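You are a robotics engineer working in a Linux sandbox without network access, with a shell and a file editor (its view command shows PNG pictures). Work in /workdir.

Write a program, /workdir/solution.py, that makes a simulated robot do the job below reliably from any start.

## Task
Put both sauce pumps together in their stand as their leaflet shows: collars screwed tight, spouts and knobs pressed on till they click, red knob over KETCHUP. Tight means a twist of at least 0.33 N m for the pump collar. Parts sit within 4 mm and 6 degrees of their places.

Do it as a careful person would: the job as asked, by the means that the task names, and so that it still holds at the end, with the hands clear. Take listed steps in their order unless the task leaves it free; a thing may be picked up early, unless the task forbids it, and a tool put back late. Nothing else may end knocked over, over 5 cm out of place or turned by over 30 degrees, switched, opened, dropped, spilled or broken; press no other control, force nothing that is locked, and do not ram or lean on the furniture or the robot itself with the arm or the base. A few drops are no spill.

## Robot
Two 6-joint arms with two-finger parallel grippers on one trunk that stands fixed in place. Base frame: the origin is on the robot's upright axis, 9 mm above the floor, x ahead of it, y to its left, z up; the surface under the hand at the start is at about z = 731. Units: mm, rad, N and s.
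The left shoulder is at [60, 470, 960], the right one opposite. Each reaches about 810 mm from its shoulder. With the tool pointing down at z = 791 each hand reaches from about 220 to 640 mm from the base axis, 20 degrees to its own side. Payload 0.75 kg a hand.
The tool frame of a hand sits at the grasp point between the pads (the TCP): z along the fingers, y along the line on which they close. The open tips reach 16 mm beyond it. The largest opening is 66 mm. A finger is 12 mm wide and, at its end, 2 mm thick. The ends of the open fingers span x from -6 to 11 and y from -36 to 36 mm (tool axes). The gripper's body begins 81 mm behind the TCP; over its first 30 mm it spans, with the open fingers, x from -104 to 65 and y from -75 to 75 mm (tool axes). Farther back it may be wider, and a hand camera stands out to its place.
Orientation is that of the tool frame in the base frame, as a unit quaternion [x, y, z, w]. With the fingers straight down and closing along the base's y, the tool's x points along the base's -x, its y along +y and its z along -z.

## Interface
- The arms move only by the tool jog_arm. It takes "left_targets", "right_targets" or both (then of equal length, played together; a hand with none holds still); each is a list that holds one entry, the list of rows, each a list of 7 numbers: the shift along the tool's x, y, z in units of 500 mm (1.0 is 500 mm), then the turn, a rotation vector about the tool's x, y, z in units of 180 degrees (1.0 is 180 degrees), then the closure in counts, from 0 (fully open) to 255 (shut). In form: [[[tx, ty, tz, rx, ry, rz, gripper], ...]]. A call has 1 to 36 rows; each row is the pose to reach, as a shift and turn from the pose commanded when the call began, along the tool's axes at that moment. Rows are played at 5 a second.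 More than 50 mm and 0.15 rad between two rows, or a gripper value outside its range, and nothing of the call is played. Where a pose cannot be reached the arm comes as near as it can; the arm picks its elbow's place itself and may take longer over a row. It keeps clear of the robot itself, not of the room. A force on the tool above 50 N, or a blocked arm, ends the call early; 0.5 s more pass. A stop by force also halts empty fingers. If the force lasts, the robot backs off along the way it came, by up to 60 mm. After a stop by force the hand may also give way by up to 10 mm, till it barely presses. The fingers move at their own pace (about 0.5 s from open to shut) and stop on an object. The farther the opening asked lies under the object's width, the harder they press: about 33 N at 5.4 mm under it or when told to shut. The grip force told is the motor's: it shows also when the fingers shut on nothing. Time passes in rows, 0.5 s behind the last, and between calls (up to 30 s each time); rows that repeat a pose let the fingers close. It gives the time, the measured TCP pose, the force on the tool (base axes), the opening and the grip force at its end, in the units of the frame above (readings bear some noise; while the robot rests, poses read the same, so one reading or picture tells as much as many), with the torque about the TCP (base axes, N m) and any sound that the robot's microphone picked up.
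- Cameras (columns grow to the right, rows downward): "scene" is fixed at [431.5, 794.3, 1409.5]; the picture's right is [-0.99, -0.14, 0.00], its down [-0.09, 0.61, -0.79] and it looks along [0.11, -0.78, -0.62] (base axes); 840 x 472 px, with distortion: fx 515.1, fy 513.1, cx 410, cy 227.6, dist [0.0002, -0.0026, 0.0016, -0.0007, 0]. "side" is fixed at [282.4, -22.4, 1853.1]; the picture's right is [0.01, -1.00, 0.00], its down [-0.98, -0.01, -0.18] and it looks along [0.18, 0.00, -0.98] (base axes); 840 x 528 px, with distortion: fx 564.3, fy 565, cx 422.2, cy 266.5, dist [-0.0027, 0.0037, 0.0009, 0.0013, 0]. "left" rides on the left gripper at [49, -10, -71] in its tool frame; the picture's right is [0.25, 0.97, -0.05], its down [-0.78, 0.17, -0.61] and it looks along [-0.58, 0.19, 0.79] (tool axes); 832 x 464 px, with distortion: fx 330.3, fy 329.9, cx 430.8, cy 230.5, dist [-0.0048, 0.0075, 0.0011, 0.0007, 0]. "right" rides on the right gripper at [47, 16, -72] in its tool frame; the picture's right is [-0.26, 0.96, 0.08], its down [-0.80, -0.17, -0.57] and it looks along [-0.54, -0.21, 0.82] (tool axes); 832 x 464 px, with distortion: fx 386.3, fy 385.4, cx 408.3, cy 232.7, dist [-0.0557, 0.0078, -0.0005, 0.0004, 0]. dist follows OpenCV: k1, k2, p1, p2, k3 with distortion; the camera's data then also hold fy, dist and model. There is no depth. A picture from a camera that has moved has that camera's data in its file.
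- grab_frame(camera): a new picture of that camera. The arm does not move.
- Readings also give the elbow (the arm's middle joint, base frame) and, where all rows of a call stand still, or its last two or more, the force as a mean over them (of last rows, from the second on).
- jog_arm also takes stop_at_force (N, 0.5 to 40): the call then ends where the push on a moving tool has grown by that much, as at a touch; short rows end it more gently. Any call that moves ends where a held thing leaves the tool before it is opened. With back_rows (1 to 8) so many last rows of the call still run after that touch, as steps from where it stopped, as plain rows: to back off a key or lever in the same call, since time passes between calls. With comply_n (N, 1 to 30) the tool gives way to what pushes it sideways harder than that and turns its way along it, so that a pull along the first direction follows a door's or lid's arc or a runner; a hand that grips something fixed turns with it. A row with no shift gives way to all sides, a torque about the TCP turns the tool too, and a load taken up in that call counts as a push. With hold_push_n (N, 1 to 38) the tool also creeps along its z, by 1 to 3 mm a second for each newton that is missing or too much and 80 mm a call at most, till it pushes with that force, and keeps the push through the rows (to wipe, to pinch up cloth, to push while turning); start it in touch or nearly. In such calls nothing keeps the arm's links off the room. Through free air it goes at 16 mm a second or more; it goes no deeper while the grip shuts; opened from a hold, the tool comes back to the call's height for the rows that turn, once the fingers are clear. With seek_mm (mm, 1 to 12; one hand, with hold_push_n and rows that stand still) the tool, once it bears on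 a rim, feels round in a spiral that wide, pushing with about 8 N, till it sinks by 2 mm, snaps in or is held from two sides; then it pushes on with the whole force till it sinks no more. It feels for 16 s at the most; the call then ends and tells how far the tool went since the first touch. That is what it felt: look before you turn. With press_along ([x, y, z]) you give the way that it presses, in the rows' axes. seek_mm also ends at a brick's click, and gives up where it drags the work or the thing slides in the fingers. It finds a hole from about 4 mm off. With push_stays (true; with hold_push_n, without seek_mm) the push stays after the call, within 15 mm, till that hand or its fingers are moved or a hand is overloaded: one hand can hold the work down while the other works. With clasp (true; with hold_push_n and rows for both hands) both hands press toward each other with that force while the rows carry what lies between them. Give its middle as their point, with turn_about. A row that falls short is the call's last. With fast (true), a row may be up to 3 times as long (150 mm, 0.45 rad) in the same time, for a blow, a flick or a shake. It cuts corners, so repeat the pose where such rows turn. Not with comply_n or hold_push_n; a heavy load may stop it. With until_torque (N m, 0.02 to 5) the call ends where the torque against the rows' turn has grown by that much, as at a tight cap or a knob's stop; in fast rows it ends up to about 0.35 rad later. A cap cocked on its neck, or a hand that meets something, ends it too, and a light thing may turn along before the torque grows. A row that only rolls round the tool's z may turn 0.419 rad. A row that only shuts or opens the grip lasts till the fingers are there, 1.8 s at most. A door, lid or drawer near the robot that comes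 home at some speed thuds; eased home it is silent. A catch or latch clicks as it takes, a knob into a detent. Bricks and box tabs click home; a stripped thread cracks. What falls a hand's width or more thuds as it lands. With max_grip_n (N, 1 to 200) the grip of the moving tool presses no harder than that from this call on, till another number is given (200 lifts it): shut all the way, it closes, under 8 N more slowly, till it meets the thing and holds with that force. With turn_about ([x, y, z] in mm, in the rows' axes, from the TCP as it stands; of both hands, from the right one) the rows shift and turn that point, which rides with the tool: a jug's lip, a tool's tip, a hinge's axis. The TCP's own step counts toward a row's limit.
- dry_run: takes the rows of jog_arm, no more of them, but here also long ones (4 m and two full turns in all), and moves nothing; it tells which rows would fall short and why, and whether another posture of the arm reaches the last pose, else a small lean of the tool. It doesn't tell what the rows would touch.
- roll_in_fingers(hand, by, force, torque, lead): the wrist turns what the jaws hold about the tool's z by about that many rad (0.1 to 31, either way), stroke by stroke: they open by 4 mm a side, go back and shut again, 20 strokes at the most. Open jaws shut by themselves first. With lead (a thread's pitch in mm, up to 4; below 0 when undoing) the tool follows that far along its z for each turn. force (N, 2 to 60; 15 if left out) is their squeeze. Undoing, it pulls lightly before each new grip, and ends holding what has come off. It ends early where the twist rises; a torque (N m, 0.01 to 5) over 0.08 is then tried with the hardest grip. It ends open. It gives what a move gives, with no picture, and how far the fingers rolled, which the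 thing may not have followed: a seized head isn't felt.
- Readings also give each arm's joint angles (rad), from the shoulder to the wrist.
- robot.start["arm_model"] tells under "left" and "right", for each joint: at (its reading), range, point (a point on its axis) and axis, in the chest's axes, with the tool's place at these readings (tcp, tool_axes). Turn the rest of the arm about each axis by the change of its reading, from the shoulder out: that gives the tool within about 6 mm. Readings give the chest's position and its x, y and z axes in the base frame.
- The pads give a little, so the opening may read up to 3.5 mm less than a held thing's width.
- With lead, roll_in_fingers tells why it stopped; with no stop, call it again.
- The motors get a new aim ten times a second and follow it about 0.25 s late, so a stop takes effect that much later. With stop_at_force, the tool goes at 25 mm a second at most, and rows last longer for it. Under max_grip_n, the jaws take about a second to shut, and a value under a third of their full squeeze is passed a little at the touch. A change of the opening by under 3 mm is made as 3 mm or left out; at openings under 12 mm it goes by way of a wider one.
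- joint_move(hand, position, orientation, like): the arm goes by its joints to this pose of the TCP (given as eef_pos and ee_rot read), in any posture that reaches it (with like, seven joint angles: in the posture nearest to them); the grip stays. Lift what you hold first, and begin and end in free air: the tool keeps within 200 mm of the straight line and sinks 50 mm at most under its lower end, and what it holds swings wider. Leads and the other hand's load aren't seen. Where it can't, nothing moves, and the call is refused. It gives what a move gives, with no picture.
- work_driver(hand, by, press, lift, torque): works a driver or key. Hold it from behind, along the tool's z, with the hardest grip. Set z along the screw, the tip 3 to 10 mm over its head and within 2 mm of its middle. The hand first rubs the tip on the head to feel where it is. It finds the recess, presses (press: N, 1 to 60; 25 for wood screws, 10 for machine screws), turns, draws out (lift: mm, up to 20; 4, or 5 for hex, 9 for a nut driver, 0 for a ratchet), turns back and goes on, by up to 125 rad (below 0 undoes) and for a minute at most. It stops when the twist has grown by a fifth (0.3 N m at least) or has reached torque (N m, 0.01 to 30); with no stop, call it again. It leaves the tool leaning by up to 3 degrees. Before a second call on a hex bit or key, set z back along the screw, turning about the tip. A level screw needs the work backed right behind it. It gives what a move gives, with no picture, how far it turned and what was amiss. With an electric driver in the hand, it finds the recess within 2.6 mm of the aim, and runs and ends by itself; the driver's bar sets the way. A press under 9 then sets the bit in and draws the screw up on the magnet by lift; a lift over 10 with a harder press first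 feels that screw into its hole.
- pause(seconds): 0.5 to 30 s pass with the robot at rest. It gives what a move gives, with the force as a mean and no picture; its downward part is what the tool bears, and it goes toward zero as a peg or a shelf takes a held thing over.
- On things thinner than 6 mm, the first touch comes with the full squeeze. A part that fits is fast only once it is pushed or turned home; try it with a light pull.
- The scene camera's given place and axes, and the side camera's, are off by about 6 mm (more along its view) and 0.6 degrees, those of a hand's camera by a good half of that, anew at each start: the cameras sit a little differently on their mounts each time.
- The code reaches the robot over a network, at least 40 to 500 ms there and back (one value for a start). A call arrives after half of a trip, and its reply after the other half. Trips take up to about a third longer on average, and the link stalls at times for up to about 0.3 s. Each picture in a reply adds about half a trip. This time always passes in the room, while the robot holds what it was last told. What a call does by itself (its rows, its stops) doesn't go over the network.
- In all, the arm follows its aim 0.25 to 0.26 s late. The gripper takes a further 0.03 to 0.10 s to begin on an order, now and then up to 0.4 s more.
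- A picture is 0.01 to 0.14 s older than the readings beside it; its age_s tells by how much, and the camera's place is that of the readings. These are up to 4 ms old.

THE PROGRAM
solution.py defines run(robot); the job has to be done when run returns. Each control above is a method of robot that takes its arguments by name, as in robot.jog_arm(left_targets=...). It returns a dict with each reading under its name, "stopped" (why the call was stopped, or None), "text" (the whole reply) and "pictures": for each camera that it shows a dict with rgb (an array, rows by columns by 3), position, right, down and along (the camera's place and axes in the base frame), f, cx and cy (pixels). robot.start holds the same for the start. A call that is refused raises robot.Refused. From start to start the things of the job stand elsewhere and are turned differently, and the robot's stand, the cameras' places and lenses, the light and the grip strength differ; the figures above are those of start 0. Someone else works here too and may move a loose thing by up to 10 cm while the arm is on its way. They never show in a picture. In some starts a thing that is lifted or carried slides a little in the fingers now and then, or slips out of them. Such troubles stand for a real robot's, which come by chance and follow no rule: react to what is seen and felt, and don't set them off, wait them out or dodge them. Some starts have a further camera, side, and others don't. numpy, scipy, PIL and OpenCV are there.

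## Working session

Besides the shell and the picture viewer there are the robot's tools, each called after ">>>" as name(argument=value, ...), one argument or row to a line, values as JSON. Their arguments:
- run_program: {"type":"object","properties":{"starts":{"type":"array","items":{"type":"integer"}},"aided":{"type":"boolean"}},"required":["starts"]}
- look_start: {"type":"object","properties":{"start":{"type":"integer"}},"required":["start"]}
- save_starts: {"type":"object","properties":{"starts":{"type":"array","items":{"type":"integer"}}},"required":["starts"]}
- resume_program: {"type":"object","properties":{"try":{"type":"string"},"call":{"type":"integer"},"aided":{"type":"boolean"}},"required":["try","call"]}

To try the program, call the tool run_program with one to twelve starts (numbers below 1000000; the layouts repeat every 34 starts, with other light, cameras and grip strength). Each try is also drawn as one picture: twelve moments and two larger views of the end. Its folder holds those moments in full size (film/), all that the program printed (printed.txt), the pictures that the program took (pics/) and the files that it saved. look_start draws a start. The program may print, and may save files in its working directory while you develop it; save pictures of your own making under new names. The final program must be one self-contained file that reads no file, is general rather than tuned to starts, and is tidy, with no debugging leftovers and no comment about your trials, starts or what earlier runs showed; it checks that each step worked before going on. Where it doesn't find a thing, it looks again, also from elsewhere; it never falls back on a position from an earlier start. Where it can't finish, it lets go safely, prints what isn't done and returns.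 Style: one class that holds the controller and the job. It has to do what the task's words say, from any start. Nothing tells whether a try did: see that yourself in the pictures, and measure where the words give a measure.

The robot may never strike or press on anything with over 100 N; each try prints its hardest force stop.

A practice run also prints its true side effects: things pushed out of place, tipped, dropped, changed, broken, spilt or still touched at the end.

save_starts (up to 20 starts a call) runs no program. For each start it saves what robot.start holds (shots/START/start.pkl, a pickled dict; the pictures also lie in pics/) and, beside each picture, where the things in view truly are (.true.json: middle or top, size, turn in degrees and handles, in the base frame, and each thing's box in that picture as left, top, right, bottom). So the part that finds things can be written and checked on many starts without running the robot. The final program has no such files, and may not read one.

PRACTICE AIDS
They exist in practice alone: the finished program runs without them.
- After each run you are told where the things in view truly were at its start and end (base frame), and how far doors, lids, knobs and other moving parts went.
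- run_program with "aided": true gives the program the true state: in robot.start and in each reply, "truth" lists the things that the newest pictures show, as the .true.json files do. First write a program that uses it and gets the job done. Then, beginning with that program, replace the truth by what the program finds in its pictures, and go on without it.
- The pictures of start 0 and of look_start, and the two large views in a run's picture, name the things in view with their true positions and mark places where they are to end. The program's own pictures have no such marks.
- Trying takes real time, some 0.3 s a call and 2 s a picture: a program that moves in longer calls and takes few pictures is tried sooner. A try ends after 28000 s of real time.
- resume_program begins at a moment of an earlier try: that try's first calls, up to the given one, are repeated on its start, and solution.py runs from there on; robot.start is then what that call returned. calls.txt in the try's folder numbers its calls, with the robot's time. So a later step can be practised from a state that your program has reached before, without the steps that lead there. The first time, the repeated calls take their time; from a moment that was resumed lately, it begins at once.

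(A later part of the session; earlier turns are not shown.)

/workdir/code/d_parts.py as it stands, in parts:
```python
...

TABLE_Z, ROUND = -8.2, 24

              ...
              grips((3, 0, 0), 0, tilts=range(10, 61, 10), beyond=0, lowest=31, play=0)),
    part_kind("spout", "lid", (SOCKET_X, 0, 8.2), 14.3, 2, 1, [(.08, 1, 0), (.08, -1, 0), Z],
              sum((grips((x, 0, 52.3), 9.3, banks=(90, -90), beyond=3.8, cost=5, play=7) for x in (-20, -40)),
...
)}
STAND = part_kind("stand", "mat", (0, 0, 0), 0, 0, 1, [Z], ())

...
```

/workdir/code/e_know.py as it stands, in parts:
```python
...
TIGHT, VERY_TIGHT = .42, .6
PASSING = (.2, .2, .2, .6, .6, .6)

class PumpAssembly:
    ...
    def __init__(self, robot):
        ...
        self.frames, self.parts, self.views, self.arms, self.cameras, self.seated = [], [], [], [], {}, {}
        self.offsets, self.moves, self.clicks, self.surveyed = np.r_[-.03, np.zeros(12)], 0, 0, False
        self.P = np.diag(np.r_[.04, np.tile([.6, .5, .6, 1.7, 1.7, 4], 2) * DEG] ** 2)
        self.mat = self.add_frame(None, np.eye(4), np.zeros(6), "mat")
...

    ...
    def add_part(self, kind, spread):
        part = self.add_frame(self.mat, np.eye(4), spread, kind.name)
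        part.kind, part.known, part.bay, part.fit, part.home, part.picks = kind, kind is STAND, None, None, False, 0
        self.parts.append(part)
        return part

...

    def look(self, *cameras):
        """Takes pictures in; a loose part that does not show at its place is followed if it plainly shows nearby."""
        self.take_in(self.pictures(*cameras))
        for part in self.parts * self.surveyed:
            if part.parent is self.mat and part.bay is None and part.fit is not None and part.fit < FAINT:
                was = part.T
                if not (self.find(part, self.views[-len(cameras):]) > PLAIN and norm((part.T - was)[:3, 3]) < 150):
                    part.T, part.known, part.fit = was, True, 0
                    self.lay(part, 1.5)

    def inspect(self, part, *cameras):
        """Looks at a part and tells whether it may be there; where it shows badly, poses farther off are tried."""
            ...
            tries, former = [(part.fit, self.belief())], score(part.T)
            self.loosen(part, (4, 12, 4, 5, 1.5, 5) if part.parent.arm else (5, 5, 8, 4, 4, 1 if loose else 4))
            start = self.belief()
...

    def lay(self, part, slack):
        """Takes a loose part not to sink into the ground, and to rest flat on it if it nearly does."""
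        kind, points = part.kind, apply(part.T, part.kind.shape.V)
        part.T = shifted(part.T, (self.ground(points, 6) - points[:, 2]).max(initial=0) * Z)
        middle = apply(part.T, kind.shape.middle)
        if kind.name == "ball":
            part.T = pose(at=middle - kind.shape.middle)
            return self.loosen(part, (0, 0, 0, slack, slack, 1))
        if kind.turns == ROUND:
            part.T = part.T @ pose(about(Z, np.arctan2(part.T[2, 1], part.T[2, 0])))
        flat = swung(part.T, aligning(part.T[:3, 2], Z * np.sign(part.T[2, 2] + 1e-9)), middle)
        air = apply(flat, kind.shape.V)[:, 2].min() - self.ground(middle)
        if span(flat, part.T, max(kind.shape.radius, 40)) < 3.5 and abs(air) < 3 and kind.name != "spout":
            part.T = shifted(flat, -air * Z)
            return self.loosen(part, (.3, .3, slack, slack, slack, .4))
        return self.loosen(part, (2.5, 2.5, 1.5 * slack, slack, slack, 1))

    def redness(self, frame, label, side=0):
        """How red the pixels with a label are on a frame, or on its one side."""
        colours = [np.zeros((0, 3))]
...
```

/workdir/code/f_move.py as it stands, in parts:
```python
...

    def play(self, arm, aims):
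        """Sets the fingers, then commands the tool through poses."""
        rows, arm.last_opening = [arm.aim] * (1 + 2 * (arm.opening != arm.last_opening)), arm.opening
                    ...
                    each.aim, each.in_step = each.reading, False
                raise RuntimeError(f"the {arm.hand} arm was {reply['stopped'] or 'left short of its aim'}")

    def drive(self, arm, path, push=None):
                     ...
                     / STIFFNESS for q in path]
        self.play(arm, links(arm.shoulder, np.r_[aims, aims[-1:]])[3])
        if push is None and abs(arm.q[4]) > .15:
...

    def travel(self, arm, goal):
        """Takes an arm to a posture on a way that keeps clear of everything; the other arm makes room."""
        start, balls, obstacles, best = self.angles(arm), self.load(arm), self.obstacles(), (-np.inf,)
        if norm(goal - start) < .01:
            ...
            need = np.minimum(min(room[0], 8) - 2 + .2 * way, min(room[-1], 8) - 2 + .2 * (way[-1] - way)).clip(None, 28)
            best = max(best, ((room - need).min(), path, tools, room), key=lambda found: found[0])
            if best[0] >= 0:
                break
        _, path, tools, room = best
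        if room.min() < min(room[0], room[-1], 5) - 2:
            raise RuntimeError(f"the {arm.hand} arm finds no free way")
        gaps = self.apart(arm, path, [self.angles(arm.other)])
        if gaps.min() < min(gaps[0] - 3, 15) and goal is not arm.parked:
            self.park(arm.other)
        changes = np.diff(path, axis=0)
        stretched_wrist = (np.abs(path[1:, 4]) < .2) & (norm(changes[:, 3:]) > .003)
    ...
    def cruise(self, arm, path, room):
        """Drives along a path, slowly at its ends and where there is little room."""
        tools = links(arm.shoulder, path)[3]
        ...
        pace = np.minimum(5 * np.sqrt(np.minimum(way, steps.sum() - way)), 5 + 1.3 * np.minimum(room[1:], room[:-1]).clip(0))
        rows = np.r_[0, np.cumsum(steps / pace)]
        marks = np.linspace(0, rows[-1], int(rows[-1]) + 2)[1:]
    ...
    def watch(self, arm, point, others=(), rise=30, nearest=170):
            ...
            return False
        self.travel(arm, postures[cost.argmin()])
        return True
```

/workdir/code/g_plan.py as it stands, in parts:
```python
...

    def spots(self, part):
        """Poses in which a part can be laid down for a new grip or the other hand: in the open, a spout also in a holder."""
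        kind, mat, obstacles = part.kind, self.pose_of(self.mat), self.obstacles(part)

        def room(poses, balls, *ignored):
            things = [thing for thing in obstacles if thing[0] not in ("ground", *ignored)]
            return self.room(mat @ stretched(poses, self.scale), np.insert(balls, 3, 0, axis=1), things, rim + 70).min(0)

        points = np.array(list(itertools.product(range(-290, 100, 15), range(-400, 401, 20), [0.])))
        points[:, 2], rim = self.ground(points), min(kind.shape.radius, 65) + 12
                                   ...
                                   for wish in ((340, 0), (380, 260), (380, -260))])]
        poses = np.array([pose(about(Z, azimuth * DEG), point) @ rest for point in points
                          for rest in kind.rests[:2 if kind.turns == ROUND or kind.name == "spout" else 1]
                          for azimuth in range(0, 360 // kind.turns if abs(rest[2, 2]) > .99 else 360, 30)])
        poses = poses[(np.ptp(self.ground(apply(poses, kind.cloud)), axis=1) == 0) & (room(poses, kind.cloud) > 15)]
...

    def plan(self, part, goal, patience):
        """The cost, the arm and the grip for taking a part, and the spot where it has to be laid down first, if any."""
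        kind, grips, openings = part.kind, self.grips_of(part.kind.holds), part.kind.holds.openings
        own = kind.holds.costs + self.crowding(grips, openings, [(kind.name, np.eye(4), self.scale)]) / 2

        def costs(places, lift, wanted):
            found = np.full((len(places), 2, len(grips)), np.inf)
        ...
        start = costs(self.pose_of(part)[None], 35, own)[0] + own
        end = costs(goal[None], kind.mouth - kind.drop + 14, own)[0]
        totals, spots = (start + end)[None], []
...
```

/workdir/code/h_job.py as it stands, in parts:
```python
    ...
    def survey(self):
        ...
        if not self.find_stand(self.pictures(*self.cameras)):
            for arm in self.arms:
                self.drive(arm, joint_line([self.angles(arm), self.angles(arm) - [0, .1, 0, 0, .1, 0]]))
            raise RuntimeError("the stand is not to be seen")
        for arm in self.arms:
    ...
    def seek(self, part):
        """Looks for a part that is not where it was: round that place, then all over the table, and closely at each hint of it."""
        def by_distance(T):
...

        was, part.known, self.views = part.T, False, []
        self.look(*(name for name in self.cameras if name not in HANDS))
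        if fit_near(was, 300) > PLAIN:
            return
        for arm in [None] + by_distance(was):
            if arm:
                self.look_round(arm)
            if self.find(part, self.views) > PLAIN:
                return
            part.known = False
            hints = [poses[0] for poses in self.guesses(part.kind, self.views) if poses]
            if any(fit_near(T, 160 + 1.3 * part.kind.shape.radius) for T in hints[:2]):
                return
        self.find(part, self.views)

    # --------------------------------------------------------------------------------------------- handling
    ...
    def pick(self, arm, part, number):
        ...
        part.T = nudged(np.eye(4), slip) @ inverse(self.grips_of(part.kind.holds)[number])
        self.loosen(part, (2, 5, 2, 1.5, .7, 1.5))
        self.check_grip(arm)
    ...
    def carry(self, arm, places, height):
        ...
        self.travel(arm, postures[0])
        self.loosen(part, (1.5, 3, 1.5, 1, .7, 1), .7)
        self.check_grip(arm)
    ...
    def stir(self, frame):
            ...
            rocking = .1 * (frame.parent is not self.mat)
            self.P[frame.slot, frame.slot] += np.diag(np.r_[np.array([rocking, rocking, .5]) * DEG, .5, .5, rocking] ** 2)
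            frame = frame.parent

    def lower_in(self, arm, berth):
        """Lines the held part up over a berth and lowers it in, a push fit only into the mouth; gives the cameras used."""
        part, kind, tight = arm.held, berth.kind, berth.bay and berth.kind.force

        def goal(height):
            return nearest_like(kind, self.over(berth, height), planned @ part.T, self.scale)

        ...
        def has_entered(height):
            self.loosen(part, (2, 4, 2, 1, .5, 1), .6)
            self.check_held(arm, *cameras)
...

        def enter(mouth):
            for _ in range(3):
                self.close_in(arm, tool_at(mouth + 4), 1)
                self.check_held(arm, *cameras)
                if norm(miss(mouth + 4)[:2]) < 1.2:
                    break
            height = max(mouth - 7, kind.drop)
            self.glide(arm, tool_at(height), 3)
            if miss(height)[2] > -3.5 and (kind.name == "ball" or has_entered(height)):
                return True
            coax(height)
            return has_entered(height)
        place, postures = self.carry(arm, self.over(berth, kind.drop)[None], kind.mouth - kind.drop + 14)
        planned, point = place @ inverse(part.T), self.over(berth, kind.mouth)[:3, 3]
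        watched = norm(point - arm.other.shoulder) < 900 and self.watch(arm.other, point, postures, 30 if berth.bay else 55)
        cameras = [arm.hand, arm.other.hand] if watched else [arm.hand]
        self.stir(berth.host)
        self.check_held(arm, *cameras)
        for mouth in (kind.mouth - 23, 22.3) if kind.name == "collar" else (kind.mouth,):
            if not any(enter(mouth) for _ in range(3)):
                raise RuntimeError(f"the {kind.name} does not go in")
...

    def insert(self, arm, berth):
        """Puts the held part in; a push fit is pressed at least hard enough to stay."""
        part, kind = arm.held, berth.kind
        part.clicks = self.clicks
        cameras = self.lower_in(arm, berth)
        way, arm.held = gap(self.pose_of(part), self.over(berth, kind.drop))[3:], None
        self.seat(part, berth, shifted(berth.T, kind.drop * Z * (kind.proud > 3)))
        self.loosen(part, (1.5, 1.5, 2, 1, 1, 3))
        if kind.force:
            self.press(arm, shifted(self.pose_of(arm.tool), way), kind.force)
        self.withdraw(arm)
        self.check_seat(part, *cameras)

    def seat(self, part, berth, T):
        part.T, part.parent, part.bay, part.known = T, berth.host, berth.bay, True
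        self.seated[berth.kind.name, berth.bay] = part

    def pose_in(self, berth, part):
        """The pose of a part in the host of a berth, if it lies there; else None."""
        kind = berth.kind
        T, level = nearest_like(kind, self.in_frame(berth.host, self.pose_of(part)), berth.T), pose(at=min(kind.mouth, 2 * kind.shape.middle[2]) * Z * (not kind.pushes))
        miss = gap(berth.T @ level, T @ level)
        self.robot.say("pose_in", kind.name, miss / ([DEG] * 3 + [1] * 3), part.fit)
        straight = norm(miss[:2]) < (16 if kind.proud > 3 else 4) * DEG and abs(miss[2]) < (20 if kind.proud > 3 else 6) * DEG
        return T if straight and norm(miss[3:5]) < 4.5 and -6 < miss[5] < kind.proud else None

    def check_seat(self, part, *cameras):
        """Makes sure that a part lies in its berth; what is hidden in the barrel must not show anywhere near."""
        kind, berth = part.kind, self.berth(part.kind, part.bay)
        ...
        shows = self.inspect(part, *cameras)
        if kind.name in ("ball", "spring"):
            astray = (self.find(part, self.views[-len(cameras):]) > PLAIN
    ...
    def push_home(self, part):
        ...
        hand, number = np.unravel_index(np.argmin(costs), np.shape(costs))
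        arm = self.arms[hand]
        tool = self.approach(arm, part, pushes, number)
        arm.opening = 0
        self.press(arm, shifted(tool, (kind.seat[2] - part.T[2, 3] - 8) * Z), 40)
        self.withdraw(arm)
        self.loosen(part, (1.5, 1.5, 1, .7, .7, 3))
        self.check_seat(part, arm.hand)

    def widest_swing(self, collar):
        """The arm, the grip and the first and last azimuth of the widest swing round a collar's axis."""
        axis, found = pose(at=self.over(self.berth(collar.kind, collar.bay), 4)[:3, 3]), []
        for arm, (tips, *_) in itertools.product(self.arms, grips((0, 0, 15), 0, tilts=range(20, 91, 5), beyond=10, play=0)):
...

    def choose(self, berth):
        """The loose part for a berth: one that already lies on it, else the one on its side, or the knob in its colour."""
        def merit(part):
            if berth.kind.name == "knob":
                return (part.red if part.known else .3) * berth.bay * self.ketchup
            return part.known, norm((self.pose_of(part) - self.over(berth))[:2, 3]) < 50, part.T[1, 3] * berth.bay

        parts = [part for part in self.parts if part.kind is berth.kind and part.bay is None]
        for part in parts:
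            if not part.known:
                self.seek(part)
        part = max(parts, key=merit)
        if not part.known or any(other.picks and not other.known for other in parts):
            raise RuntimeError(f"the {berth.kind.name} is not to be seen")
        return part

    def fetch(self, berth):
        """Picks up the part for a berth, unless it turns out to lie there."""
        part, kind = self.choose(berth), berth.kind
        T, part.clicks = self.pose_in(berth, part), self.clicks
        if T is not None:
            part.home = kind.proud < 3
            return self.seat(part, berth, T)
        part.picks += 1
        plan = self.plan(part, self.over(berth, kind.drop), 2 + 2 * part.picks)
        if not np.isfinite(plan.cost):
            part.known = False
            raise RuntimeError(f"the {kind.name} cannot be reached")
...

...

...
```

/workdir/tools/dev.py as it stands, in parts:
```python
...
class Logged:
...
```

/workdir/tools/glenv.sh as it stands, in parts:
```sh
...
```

View /workdir/v/a.png

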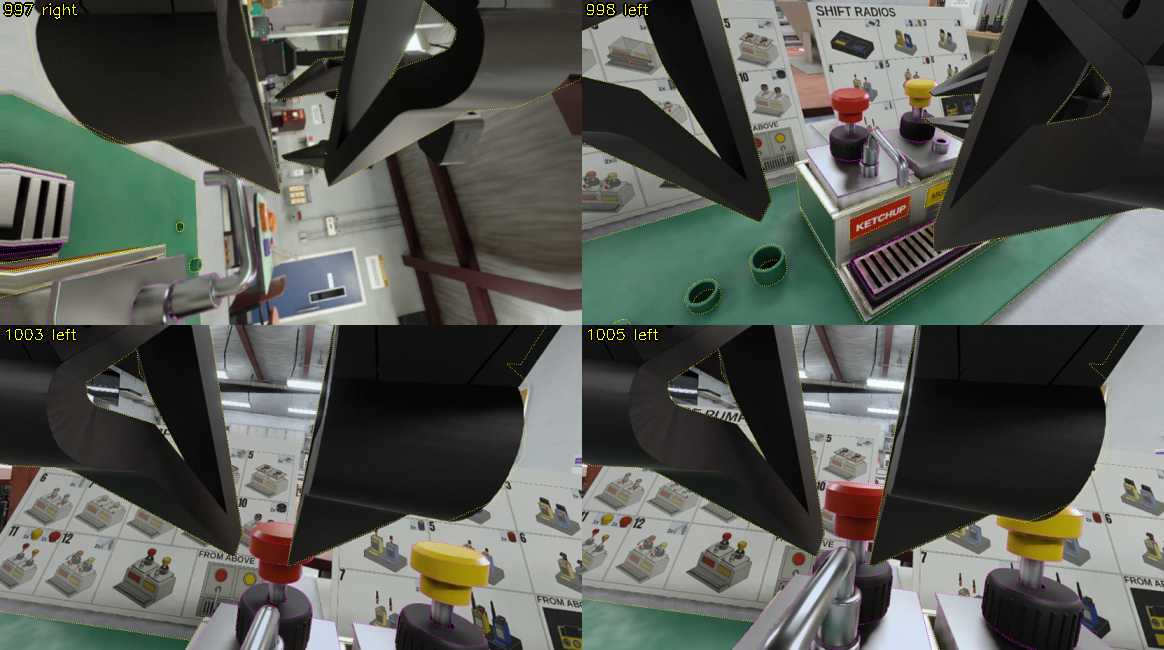

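```bash
cd /workdir && . tools/env.sh
cat > /tmp/e1.py <<'E'
from ed import *
sub("TABLE_Z, ROUND = -8.2, 24","TABLE_Z, ROUND = -10, 24")
sub("[(.08, 1, 0), (.08, -1, 0), Z]","[(.08, 1, -.035), (.08, -1, -.035), Z]")
put('''    def blur(self, frame, spread):
        """Makes a frame more unsure by a spread (degrees, mm); a held part turns about the grip."""
        root = np.diag(np.multiply(spread, [DEG] * 3 + [1] * 3))
        if frame.scales and frame.parent and frame.parent.arm:
            root[3:, :3] = skew(TIPS / 2 - frame.T[:3, 3]) @ root[:3, :3]
        self.P[frame.slot, frame.slot] += root @ root.T

    def loosen(self, frame, spread, keep=0.):
        """Makes a frame as unsure as the spread says, keeping a share of what was known."""
        self.P[frame.slot] *= keep
        self.P[:, frame.slot] *= keep
        self.blur(frame, np.multiply(spread, np.sqrt(1 - keep ** 2)))
''',after='add_part')
put('''    def lay(self, part, slack):
        """Takes a loose part not to sink into the ground, and to rest flat on it if it nearly does."""
        kind, points = part.kind, apply(part.T, part.kind.shape.V)
        sunk = (self.ground(points, 6) - points[:, 2]).max()
        part.T = shifted(part.T, max(sunk - 1.2 * (kind.name != "ball"), 0) * Z)
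        middle = apply(part.T, kind.shape.middle)
        if kind.name == "ball":
            part.T = pose(at=middle - kind.shape.middle)
            return self.loosen(part, (0, 0, 0, slack, slack, 1))
        if kind.turns == ROUND:
            part.T = part.T @ pose(about(Z, np.arctan2(part.T[2, 1], part.T[2, 0])))
        for up in kind.rests[:2, 2, :3] if kind.name == "spout" else [*kind.rests[:, 2, :3], -Z]:
            flat = swung(part.T, aligning(part.T[:3, :3] @ up, Z), middle)
            air, rocking = apply(flat, kind.shape.V)[:, 2].min() - self.ground(middle), .3 if abs(up[2]) > .99 else 1
            if part.T[2, :3] @ up > .9 and span(flat, part.T, max(kind.shape.radius, 40)) < 3.5 and abs(air) < 3:
                part.T = shifted(flat, -air * Z)
                return self.loosen(part, (rocking, rocking, slack, slack, slack, .5))
        return self.loosen(part, (2.5, 2.5, 1.5 * slack, slack, slack, 1))
''',after='find')
sub("""            self.P[frame.slot, frame.slot] += np.diag(np.r_[np.array([rocking, rocking, .5]) * DEG, .5, .5, rocking] ** 2)
""","""            self.blur(frame, (rocking, rocking, .5, .5, .5, rocking))
""")
sub("self.loosen(part, (2, 5, 2, 1.5, .7, 1.5))","self.loosen(part, (1.3, 4, 1.3, 1.3, .6, 1.3))")
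sub("self.loosen(part, (1.5, 3, 1.5, 1, .7, 1), .7)","self.blur(part, SLIDING)")
sub("self.loosen(part, (2, 4, 2, 1, .5, 1), .6)","self.blur(part, SLIDING)")
sub("PASSING = (.2, .2, .2, .6, .6, .6)","PASSING, SLIDING = (.2, .2, .2, .6, .6, .6), (.6, 2.6, .6, .8, .25, .8)")
sub("(4, 12, 4, 5, 1.5, 5) if part.parent.arm","(2.5, 12, 2.5, 5, 1, 5) if part.parent.arm")
# pushes
sub('''    def play(self, arm, aims):
        """Sets the fingers, then commands the tool through poses."""''','''    def play(self, arm, aims, pushing=False):
        """Sets the fingers, then commands the tool through poses; those of a push may lie out of reach."""''')
sub("""                raise RuntimeError(f"the {arm.hand} arm was {reply['stopped'] or 'left short of its aim'}")
""","""                if pushing and not reply["stopped"]:
                    return
                raise RuntimeError(f"the {arm.hand} arm was {reply['stopped'] or 'left short of its aim'}")
""")
sub("self.play(arm, links(arm.shoulder, np.r_[aims, aims[-1:]])[3])","self.play(arm, links(arm.shoulder, np.r_[aims, aims[-1:]])[3], push is not None)")
# routes
sub("""self.obstacles(), (-np.inf,)""","""self.obstacles(), (np.inf,)""")
sub("""            best = max(best, ((room - need).min(), path, tools, room), key=lambda found: found[0])
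            if best[0] >= 0:
                break
        _, path, tools, room = best
        if room.min() < min(room[0], room[-1], 5) - 2:
            raise RuntimeError(f"the {arm.hand} arm finds no free way")
""","""            lack = ((need - room) / (need.clip(0) + 6)).max(initial=0)
            if room.min() >= min(room[0], room[-1], 5) - 2:
                best = min(best, (way[-1] + 1500 * lack, path, room), key=lambda found: found[0])
            if not lack:
                break
        if not np.isfinite(best[0]):
            raise RuntimeError(f"the {arm.hand} arm finds no free way")
        _, path, room = best
""")
sub("""        rows = np.r_[0, np.cumsum(steps / pace)]""","""        rows = np.r_[0, np.cumsum(steps / pace.clip(None, 26 if arm.held else 50))]""")
sub('''"""Drives along a path, slowly at its ends and where there is little room."""''','''"""Drives along a path, slowly at its ends, with a part in hand and where there is little room."""''')
# planning
sub('''    def spots(self, part):
        """Poses in which a part can be laid down for a new grip or the other hand: in the open, a spout also in a holder."""
        kind, mat, obstacles = part.kind, self.pose_of(self.mat), self.obstacles(part)
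''','''    def spots(self, part):
        """Poses in which a part can be laid down: in the open, a spout also in a holder, at a pinch just as it is held."""
        kind, mat, obstacles, arm = part.kind, self.pose_of(self.mat), self.obstacles(part), part.parent.arm
        rests = kind.rests[:2 if kind.turns == ROUND or kind.name == "spout" else 1]
        if arm and arm.tries > 3:
            R, balls = (inverse(mat) @ self.pose_of(part))[:3, :3], self.load(arm)
            lowest = (apply(pose(R) @ inverse(part.T), balls[:, :3])[:, 2] - balls[:, 3]).min()
            rests = [pose(R, -(R @ kind.shape.middle) * [1, 1, 0] - lowest / self.scale * Z)]
''')
sub("""        poses = np.array([pose(about(Z, azimuth * DEG), point) @ rest for point in points
                          for rest in kind.rests[:2 if kind.turns == ROUND or kind.name == "spout" else 1]
""","""        poses = np.array([pose(about(Z, azimuth * DEG), point) @ rest for point in points for rest in rests
""")
sub('''    def plan(self, part, goal, patience):
        """The cost, the arm and the grip for taking a part, and the spot where it has to be laid down first, if any."""''','''    def plan(self, part, goals, patience):
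        """The cost, arm and grip for taking a part to one of some poses, and the spot where it is laid down first, if any."""''')
sub("""        own = kind.holds.costs + self.crowding(grips, openings, [(kind.name, np.eye(4), self.scale)]) / 2
""","""        own = kind.holds.costs + self.crowding(grips, openings, [(kind.name, np.eye(4), self.scale)]) / 2
        own += 3 * max(part.misses - 1, 0) * self.random.random(len(own))
""")
sub("end = costs(goal[None], kind.mouth - kind.drop + 14, own)[0]","end = costs(goals, kind.mouth - kind.drop + 14, own).min(0, initial=np.inf)")
sub("""        part.kind, part.known, part.bay, part.fit, part.home, part.picks = kind, kind is STAND, None, None, False, 0
""","""        vars(part).update(kind=kind, known=kind is STAND, bay=None, fit=None, doubted=False, home=False, picks=0, misses=0)
""")
put('''    def look(self, *cameras):
        """Takes pictures in; a loose part that does not show at its place is followed if it plainly shows nearby."""
        self.take_in(self.pictures(*cameras))
        for part in self.parts * self.surveyed:
            if part.parent is self.mat and part.bay is None and part.fit is not None:
                was, views = part.T, self.views[-len(cameras):]
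                part.doubted = part.fit < FAINT and not (self.find(part, views) > PLAIN and norm((part.T - was)[:3, 3]) < 150)
                if part.doubted:
                    part.T, part.known, part.fit = was, True, 0
                    self.lay(part, 1.5)
''',after='pictures')
put('''    def choose(self, berth):
        """The loose part for a berth: one that already lies on it, else the one on its side, or the knob in its colour.

        A ball or spring that was lost right over the barrel and shows nowhere has fallen in.
        """
        def distance(part):
            return norm((self.pose_of(part) - self.over(berth))[:2, 3])

        def merit(part):
            if berth.kind.name == "knob":
                return (part.red if part.known else .3) * berth.bay * self.ketchup
            return part.known, distance(part) < 50, part.T[1, 3] * berth.bay

        parts = [part for part in self.parts if part.kind is berth.kind and part.bay is None]
        for part in parts:
            if not part.known:
                may_be_in = berth.kind.name in HIDDEN and distance(part) < 12
                if not self.seek(part) and may_be_in:
                    part.T, part.known = self.in_frame(self.mat, self.over(berth)), True
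        part = max(parts, key=merit)
        if not part.known or any(other.picks and not other.known for other in parts):
            raise RuntimeError(f"the {berth.kind.name} is not to be seen")
        return part

    def neighbour(self, part, poses, within):
        """The other loose part that comes nearest to a part at some poses, if within so many mm."""
        balls = np.insert(part.kind.cloud * self.scale, 3, 0, axis=1)
        others = [other for other in self.parts[1:] if other.parent is self.mat and other.known and other is not part
                  and other.misses < 2]
        gaps = [self.room(poses, balls, [(other.shape, self.pose_of(other), self.scale)], within).min() for other in others]
        return others[np.argmin(gaps)] if min(gaps, default=within) < within else None

    def in_the_way(self, part, berth):
        return self.neighbour(part, np.array([self.over(berth, height) for height in (0, berth.kind.mouth)]), 8)

    def take(self, part, goals):
        """Picks a part up with the grip that suits its way to one of some poses."""
        part.picks, part.misses = part.picks + 1, part.misses + 1
        plan = self.plan(part, goals, 2 + 2 * part.picks)
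        if not np.isfinite(plan.cost):
            part.known = False
            raise RuntimeError(f"the {part.kind.name} cannot be reached")
        plan.arm.spot = plan.spot
        self.pick(plan.arm, part, plan.grip)
        part.misses = 0

    def fetch(self, berth):
        """Picks up the part for a berth, unless it turns out to lie there; first, what lies in the way."""
        part, kind = self.choose(berth), berth.kind
        T, part.clicks = self.pose_in(berth, part), self.clicks
        if T is not None:
            part.home = kind.proud < 3
            return self.seat(part, berth, T)
        for other in self.parts[1:]:
            if self.troubled and other.doubted and other.bay is None and other is not part:
                self.seek(other)
        self.troubled = False
        other = self.in_the_way(part, berth) or part.misses > 2 and self.neighbour(part, self.pose_of(part)[None], 35)
        return self.take(other, self.spots(other)) if other else self.take(part, self.over(berth, kind.drop)[None])
''',after='screw')
sub("""            if arm.tries > 2:
""","""            if arm.tries > 2 or arm.held is not self.wanted or self.in_the_way(arm.held, berth):
""")
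sub("""        T, part.clicks = self.pose_in(berth, part), self.clicks
""","""        T, part.clicks, self.wanted = self.pose_in(berth, part), self.clicks, part
""")
sub("""        self.offsets, self.moves, self.clicks, self.surveyed = np.r_[-.03, np.zeros(12)], 0, 0, False
""","""        self.offsets, self.moves, self.clicks = np.r_[-.03, np.zeros(12)], 0, 0
        self.surveyed, self.troubled, self.wanted = False, False, None
""")
sub("""        for arm in self.arms:
            part, here = arm.held, self.pose_of(arm.tool)
""","""        self.troubled = True
        for arm in self.arms:
            part, here = arm.held, self.pose_of(arm.tool)
""")
sub("""if kind.name in ("ball", "spring"):""","""if kind.name in HIDDEN:""")
sub("""STAND = part_kind(""","""HIDDEN = ("ball", "spring")
STAND = part_kind(""")
sub('''"""Looks for a part that is not where it was: round that place, then all over the table, and closely at each hint of it."""''',
    '''"""Looks for a part round its last place, all over the table and closely at each hint; tells whether it plainly shows."""''')
sub("""        was, part.known, self.views = part.T, False, []
        self.look(*(name for name in self.cameras if name not in HANDS))
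        if fit_near(was, 300) > PLAIN:
            return
""","""        was, part.known, part.doubted, self.views = part.T, False, False, []
        self.look(*(name for name in self.cameras if name not in HANDS))
        if fit_near(was, 300) > PLAIN:
            return True
""")
sub("""            if self.find(part, self.views) > PLAIN:
                return
""","""            if self.find(part, self.views) > PLAIN:
                return True
""")
sub("""for T in hints[:2]):
                return
        self.find(part, self.views)
""","""for T in hints[:2]):
                return part.fit > PLAIN
        return self.find(part, self.views) > PLAIN
""")
sub("return self.persist(20, self.advance","return self.persist(30, self.advance")
# lowering in
sub('''        def enter(mouth):
            for _ in range(3):
                self.close_in(arm, tool_at(mouth + 4), 1)
                self.check_held(arm, *cameras)
                if norm(miss(mouth + 4)[:2]) < 1.2:
                    break
            height = max(mouth - 7, kind.drop)
            self.glide(arm, tool_at(height), 3)
            if miss(height)[2] > -3.5 and (kind.name == "ball" or has_entered(height)):
                return True
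''','''        def enter(mouth, attempt):
            sight = unit((self.pose_of(part) - self.pose_of(self.cameras[arm.hand]))[:3, 3] * [1, 1, 0])
            aside[:] = sight * (0, -4, 4)[attempt] * (len(cameras) == 1)
            for _ in range(3):
                self.close_in(arm, tool_at(mouth + 4), 1)
                held_up = miss(mouth + 4)[2] < -8
                self.check_held(arm, *cameras)
                if held_up and miss(mouth + 4)[2] < -8:
                    raise RuntimeError(f"something lies in the way of the {kind.name}")
                if norm(miss(mouth + 4)[:2]) < 1.2:
                    break
            height = max(mouth - 7, kind.drop)
            self.glide(arm, tool_at(height), 3)
            if miss(height)[2] > -3.5 and (kind.name == "ball" or mouth < 11 and attempt or has_entered(height)):
                return True
''')
sub("""            return nearest_like(kind, self.over(berth, height), planned @ part.T, self.scale)""",
    """            return nearest_like(kind, shifted(self.over(berth, height), aside), planned @ part.T, self.scale)""")
sub("""        planned, point = place @ inverse(part.T), self.over(berth, kind.mouth)[:3, 3]
        watched = norm(point - arm.other.shoulder) < 900 and self.watch(arm.other, point, postures, 30 if berth.bay else 55)
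        cameras = [arm.hand, arm.other.hand] if watched else [arm.hand]
""","""        planned, aside = place @ inverse(part.T), np.zeros(3)
        cameras = self.onlookers(arm, self.over(berth, kind.mouth)[:3, 3], postures, 30 if berth.bay else 55)
""")
sub("if not any(enter(mouth) for _ in range(3)):","if not any(enter(mouth, attempt) for attempt in range(3)):")
sub('''        """Lines the held part up over a berth and lowers it in, a push fit only into the mouth; gives the cameras used."""
''','''        """Lines the held part up over a berth and lowers it in, a push fit only into the mouth; gives the cameras used.

        A single camera judges distance poorly, so further attempts then aim nearer to it and farther from it.
        """
''')
put('''    def onlookers(self, arm, point, postures, rise=30):
        """The cameras for an arm's work at a point: its own, and the other hand's if that can be brought to bear."""
        watched = norm(point - arm.other.shoulder) < 900 and self.watch(arm.other, point, postures, rise)
        return [arm.hand, arm.other.hand] if watched else [arm.hand]
''',after='stir')
put('''    def insert(self, arm, berth):
        """Puts the held part in; a push fit is pressed at least hard enough to stay."""
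        part, kind = arm.held, berth.kind
        part.clicks = self.clicks
        cameras = self.lower_in(arm, berth)
        way, arm.held = gap(self.pose_of(part), self.over(berth, kind.drop))[3:], None
        self.seat(part, berth, self.in_frame(berth.host, self.pose_of(part)))
        self.loosen(part, (1.5, 1.5, 2, 1, 1, 3))
        self.point_ahead(arm, part, cameras)
        part.T = shifted(berth.T, kind.drop * Z * (kind.proud > 3))
        self.loosen(part, (2, 2, 3, 1, 1, 3))
        if kind.force:
            self.press(arm, shifted(self.pose_of(arm.tool), way), kind.force)
        self.withdraw(arm)
        self.check_seat(part, *cameras)

    def point_ahead(self, arm, part, cameras):
        """Turns a spout that the hand holds in its socket until it points to the front of its lid and of the stand."""
        for _ in range(3 * (part.kind.name == "spout")):
            self.blur(part, (1.5, 1.5, 4, .3, .3, .5))
            self.inspect(part, *cameras)
            off = np.mean([heading(self.in_frame(frame, self.pose_of(part))) for frame in (part.parent, self.stand)])
            self.robot.say("point_ahead", round(off / DEG, 1), part.fit)
            if abs(off) < 1.5 * DEG:
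                break
            self.glide(arm, swung(self.pose_of(arm.tool), about(Z, -off), self.pose_of(part)[:3, 3]), 2)
            part.T = part.T @ pose(about(Z, -off))
''',after='lower_in')
sub("""        arm = self.arms[hand]
        tool = self.approach(arm, part, pushes, number)
        arm.opening = 0
        self.press(arm, shifted(tool, (kind.seat[2] - part.T[2, 3] - 8) * Z), 40)
        self.withdraw(arm)
        self.loosen(part, (1.5, 1.5, 1, .7, .7, 3))
        self.check_seat(part, arm.hand)
""","""        arm = self.arms[hand]
        tool, cameras = self.approach(arm, part, pushes, number), [arm.hand]
        if kind.name == "spout":
            cameras = self.onlookers(arm, self.pose_of(part)[:3, 3] + 30 * Z, self.reach(arm, np.array([tool, backed(tool, 42)]))[0])
        self.open_to(arm, 0)
        self.point_ahead(arm, part, cameras)
        self.press(arm, shifted(self.pose_of(arm.tool), (kind.seat[2] - part.T[2, 3] - 8) * Z), 46)
        self.withdraw(arm)
        self.loosen(part, (2, 2, 2, .7, .7, 3))
        self.check_seat(part, *cameras)
""")
sub("""        elif kind.pushes:
""","""        elif kind.pushes and self.clicks == part.clicks:
""")
E
python /tmp/e1.py && python - <<'E'
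import re
s=open('/workdir/tools/dev.py').read()
s=s.replace("    for p in c.parts:\n        p.kind=KINDS","    if not hasattr(c,'troubled'):c.troubled=False;c.wanted=c.arms[0].held or c.arms[1].held\n    for p in c.parts:\n        if not hasattr(p,'misses'):p.misses=0;p.doubted=False\n        p.kind=KINDS")
s=s.replace("QUIET=set('''scale","QUIET=set('''blur neighbour in_the_way take onlookers point_ahead scale")
open('/workdir/tools/dev.py','w').write(s)
E
python tools/build.py && cat tools/mock.py | cut -c1-250 | head -50; tail -2 /tmp/train11.log
```

```text
1904 lines 435126 bytes
"""python tools/mock.py RUN [P_TROUBLE]: runs the flow without physics or pictures, to catch errors; trace in /tmp/mock_startN"""
import dev,view,sys,random
from dev import *
d=view.folder(sys.argv[1]);p=float((sys.argv[2:]+[0])[0]);w='/tmp/mock_start'+d.split('_start')[1];os.makedirs(w,exist_ok=True);os.chdir(w);OPT['keep']=[];OPT['patience']=9999;random.seed(1)
class Fake:
    Refused=type('Refused',(Exception,),{});start={};t=0
    def reply(s,k={},**more):
        r=dict(text='',stopped=None,time=s.t)
        for a in c.arms:
            q=s.q[a.hand];T=links(a.shoulder,q)[3];h=a.hand
            if h+'_targets' in k:
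                v=np.array(k[h+'_targets'][0][-1]);A=a.aim@pose(turn(v[3:6]*np.pi),v[:3]*500)
                if norm((A-T)[:3,3])>40:T=A;q=joints(a.shoulder,A,a.q)[0]
            r.update({h+'_eef_pos':T[:3,3],h+'_ee_rot':Rotation.from_matrix(T[:3,:3]).as_quat(),h+'_joint angles':np.insert(q*np.where([1,0,0,1,0,1],-SIDE[h],1),2,0),h+'_gripper_width':a.opening or (a.grasp if random.random()>p/4 else 0),h+'_contact_
        return {**r,**more}
    def jog_arm(s,**k):
        n=len(next(v for x,v in k.items() if 'targets' in x)[0]);assert 0<n<37;s.t+=n*.2+.7;return s.reply(k,stopped='blocked' if random.random()<p/4 else None,text='heard: snap'*s.hard)
    def joint_move(s,**k):return s.reply()
    def pause(s,**k):return s.reply()
F=Fake();F.hard=False
class Mock(Dev):
    def pictures(c,*n):F.t+=.7*len(n);return {x:0 for x in n}
    def take_in(c,pictures):
        for x in c.parts:x.fit=None if random.random()>p/3 else 0.
        for x in c.parts:
            if x.kind.name=='collar' and x.bay:x.turned=getattr(x,'turned',0)+1.3;x.T=pose(at=x.kind.seat+max(8-x.turned/2.2,0)*Z)
        return 1
    def hop(c,arm,q):F.q[arm.hand]=q;return super().hop(arm,q)
    def fit(c,*a):return np.zeros((len(c.frames),2))
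    def find(c,part,views):
        if part.kind.name in('ball','spring') and part.bay:return 0
        c.hang(part,c.mat,np.zeros(6))
        if not part.known:part.T=first[part.number]
        part.known=True;part.fit=.8;return .8
    def drive(c,arm,path,push=None):
        F.q[arm.hand]=np.array(path[-1])-c.offsets[arm.slot];F.hard=bool(push is not None and push[2]<-20);return super().drive(arm,path,push)
R=Logged(F);c=load(sorted(glob.glob(d+'/state_*put_in.pkl'))[0],R,Mock);F.q={a.hand:a.q for a in c.arms};first={x.number:x.T for x in c.parts}
c.run();print('calls',R.n,'time',round(F.t))
991 [0.9176 0.7789] 210
1488 [0.908  0.8139] 311
```

```bash
cd /workdir && . tools/env.sh && cat > /tmp/e2.py <<'E'
from ed import *
sub('''    def travel(self, arm, goal):
        """Takes an arm to a posture on a way that keeps clear of everything; the other arm makes room."""''','''    def travel(self, arm, goal, other_is_busy=False):
        """Takes an arm to a posture on a way that keeps clear of everything; the other arm makes room unless it is busy."""''')
sub("""            self.park(arm.other)
        changes =""","""            if other_is_busy:
                return
            self.park(arm.other)
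        changes =""")
sub("""        self.travel(arm, postures[cost.argmin()])
        return True
""","""        self.travel(arm, postures[cost.argmin()], len(others) > 1)
        return span(tools[cost.argmin()], self.pose_of(arm.tool)) < 40
""")
E
python /tmp/e2.py && python tools/build.py && time python tools/mock.py 018_20 .03 2>&1 | tail -30
```

```text
1906 lines 435286 bytes
Trouble: the jar has slid in the grip
Trouble: the jar has slid in the grip
Trouble: the right arm was blocked
Trouble: the left arm was blocked
Trouble: the way to the ball is blocked
Trouble: the collar has slid in the grip
Both pumps are put together.
calls 447 time 1244
real	0m12.004s
user	0m8.766s
sys	0m0.062s
```

```bash
cd /workdir && . tools/env.sh && sed -n 212,262p code/a_geom.py | cut -c1-170; cat tools/tdry.py | cut -c1-200 | head -30
```

```text
def holder_pieces(x, y, outer, inner, height):
    return [lathe([(outer, 0), (outer, height), (inner, height), (inner, 0)], L.holder, (x, y), n=20)]


TRAY_X, BAY_Y, NECK_X, SOCKET_X = -93.2, 54, 18.1, -29.9
HOLDERS = [(x, side * y, outer, inner, height) for side in (1, -1) for x, y, outer, inner, height in (
    (-19.7, 175.2, 18, 15, 24), (-19.7, 240.3, 14.4, 11.5, 13.6), (-19.7, 305.3, 6.7, 0, 13.6),
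    (-11.6, 375.5, 11, 5.7, 13.9), (-81.8, 325.4, 7.3, 4.7, 5))]
PIECES = {
    "mat": [lathe([(0, -8.2), (0, -1.5), (-1.5, 0), (None, 0)], L.mat, (-19.9, 0), (159.9, 410.2), 4)],
    "stand": stand_pieces(),
    **{f"holder{number}": holder_pieces(*holder) for number, holder in enumerate(HOLDERS)},
    "pan": [lathe([(None, 0), (3.5, 0), (4.5, 1), (5, 13.4), (4.4, 14), (2.2, 14), (2, 3), (None, 3)],
                  [L.pan] * 5 + [L.pan_in] * 2, half=(21.5, 95), n=16)],
    "grate": [box(-21.5, 21.5, -94.5, 94.5, 13.5, 16, [L.grate_side, L.grate_side, L.grate]),
              box(-21.5, -19, -94.5, 94.5, 0, 13.5, L.grate_side), box(19, 21.5, -94.5, 94.5, 0, 13.5, L.grate_side)],
    "jar": [lathe([(None, 0), (5.6, 0), (6.6, 1), (7, 91.4), (6.4, 92), (4.6, 92), (4.2, 3), (None, 3)],
                  [L.jar] * 5 + [L.jar_in] * 2, half=(43, 38), n=20)],
    "lid": [box(-52, 52, -47, 47, 6, 8.1, [L.lid_under, L.lid, L.lid]),
            lathe([(-2, 6), (-2, 0), (0, 0), (0, 6)], L.lid_under, half=(45.5, 40.5), n=4),
            lathe([(18, 8.1), (18, 12.8), (18.9, 13.8), (18.9, 22.5), (18.2, 24.6), (14.3, 24.6), (14.3, 8.2),
                   (None, 8.2)], [L.neck] * 5 + [L.neck_in] * 2, (NECK_X, 0)),
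            lathe([(10.4, 8.1), (10.4, 22.5), (6, 22.5), (6, 8.2), (None, 8.2)], [L.socket] * 2 + [L.socket_in] * 2,
                  (SOCKET_X, 0), n=20)],
    "barrel": [lathe([(None, 0), (11.5, 0), (13.7, 3), (13.7, 85), (17.5, 85), (17.5, 95), (12, 95), (12, 6), (None, 6)],
                     [L.barrel] * 3 + [L.flange] * 3 + [L.bore] * 2)],
    "ball": [lathe([(8.06 * np.sin(a), 8 - 8.06 * np.cos(a)) for a in np.linspace(0, np.pi, 11)], L.ball, n=20)],
    "spring": [lathe([(None, .5), (9.7, .5), (9.7, 49.5), (None, 49.5)], [L.spring_end, L.spring, L.spring_end], n=20)],
    "plunger": [lathe([(None, 0), (7.8, 0), (10.3, 2.5), (10.3, 13), (5.9, 13), (5.9, 71.5), (4.5, 73), (None, 73)],
                      [L.piston] * 4 + [L.rod] * 3, n=20)],
    "collar": [lathe([(20.5, 0), (23.9, 0), (24.4, 3), (24.4, 23), (22.1, 26.5), (6.8, 26.5), (6.8, 23), (20.5, 23),
                      (20.5, 0)], [L.collar] * 4 + [L.collar_top] + [L.collar_in] * 3)],
    "knob": [lathe([(None, 0), (13.9, 0), (13.9, 14), (21, 15), (21, 27), (18.1, 30), (None, 30)],
                   [L.stem] * 2 + [L.knob] * 2 + [L.knob_top] * 2)],
    "spout": [lathe([(None, 0), (3.5, 0), (4.6, 1.5), (4.6, 14.3), (8.5, 14.3), (8.5, 33), (None, 33)],
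                    [L.plug] * 3 + [L.hub] * 3, n=20),
              pipe([(0, 33), (0, 42.3), (-.6, 46.7), (-2.5, 49.8), (-5.7, 51.7), (-10, 52.3), (-50.6, 52.3), (-55, 51.6),
                    (-58.5, 49.6), (-60.9, 46.4), (-62.2, 42), (-63.4, 33.7)], 4.65, L.tube)],
    "finger": finger_pieces(),
    "leaflets": [box(0, 2, -470, 470, 0, 305, L.room)],
}
MESHES = {name: mesh(*pieces) for name, pieces in PIECES.items()}


def facing(shape, M):
    return shape.N @ np.linalg.solve(M[:3, :3], -M[:3, 3]) > shape.D


def cast(items, rays):
    """Depth, label and item number of what each ray (x, y, 1) hits first; an item is (mesh, pose in the camera)."""
    depth, label, owner = np.full(len(rays), 1e4), np.zeros(len(rays), int), np.full(len(rays), -1)
import dev,tplan,time,sys,view
from dev import *
def scene(n):
    k=view.items_of(f'boot/shots_{n}/looks.pkl')[-1]
    c=PumpAssembly(Record(start=pickle.load(open(f'/workdir/shots/{n}/start.pkl','rb'))));st=[f for f in k['frames'] if f[0]=='stand'][0];c.mat.T=st[1];c.surveyed=True;c.offsets[0]=np.log(st[2])
    for kind in KINDS.values():
        fs=[f for f in k['frames'] if f[0]==kind.name]
        for i,_ in enumerate(kind.bays):
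            part=c.add_frame(c.mat,c.in_frame(c.mat,fs[i][1]) if i<len(fs) else pose(at=(-230,len(c.parts)*60%500-250,-8))@kind.rests[0],np.zeros(6),kind.name);part.kind,part.bay=kind,None;c.parts.app
    return c
if __name__=='__main__':
  for r in sys.argv[1:]:
    c=load(sorted(glob.glob(f'{view.folder(r)}/state_*put_in.pkl'))[0]) if '_' in r else scene(r)
    for p in c.parts:
        if not p.known:p.known=True;p.T=pose(at=(-220,0,-8))
    print(r,c.mat.T[:2,3].round(),' '.join(f'{o[0]}{o[1]:+}:{o[2]}{o[3] if len(o)>3 else ""}' for o in tplan.dry(c,len(sys.argv)==2) if len(o)<4 or o[2]=='FAIL' or o[2]>14 or len(o[3])),flush=True)
```

```bash
cd /workdir && . tools/env.sh && python - <<'E'
import cv2,glob,numpy as np
ims=[]
for n in (12,32):
    print(glob.glob(f'shots/{n}/pics/*.png'))
    for c in ('scene','side'):
        f=glob.glob(f'shots/{n}/pics/*{c}.png')
        if f:
            im=cv2.imread(f[0]);h,w=im.shape[:2];ims.append(cv2.resize(im,(640,380)))
while len(ims)%2:ims.append(0*ims[0])
cv2.imwrite('v/a.png',np.vstack([np.hstack(ims[i:i+2]) for i in range(0,len(ims),2)]))
E
```

```text
['shots/12/pics/000_scene.png', 'shots/12/pics/000_left.png', 'shots/12/pics/000_right.png', 'shots/12/pics/000_side.png']
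['shots/32/pics/000_scene.png', 'shots/32/pics/000_left.png', 'shots/32/pics/000_right.png', 'shots/32/pics/000_side.png']
```

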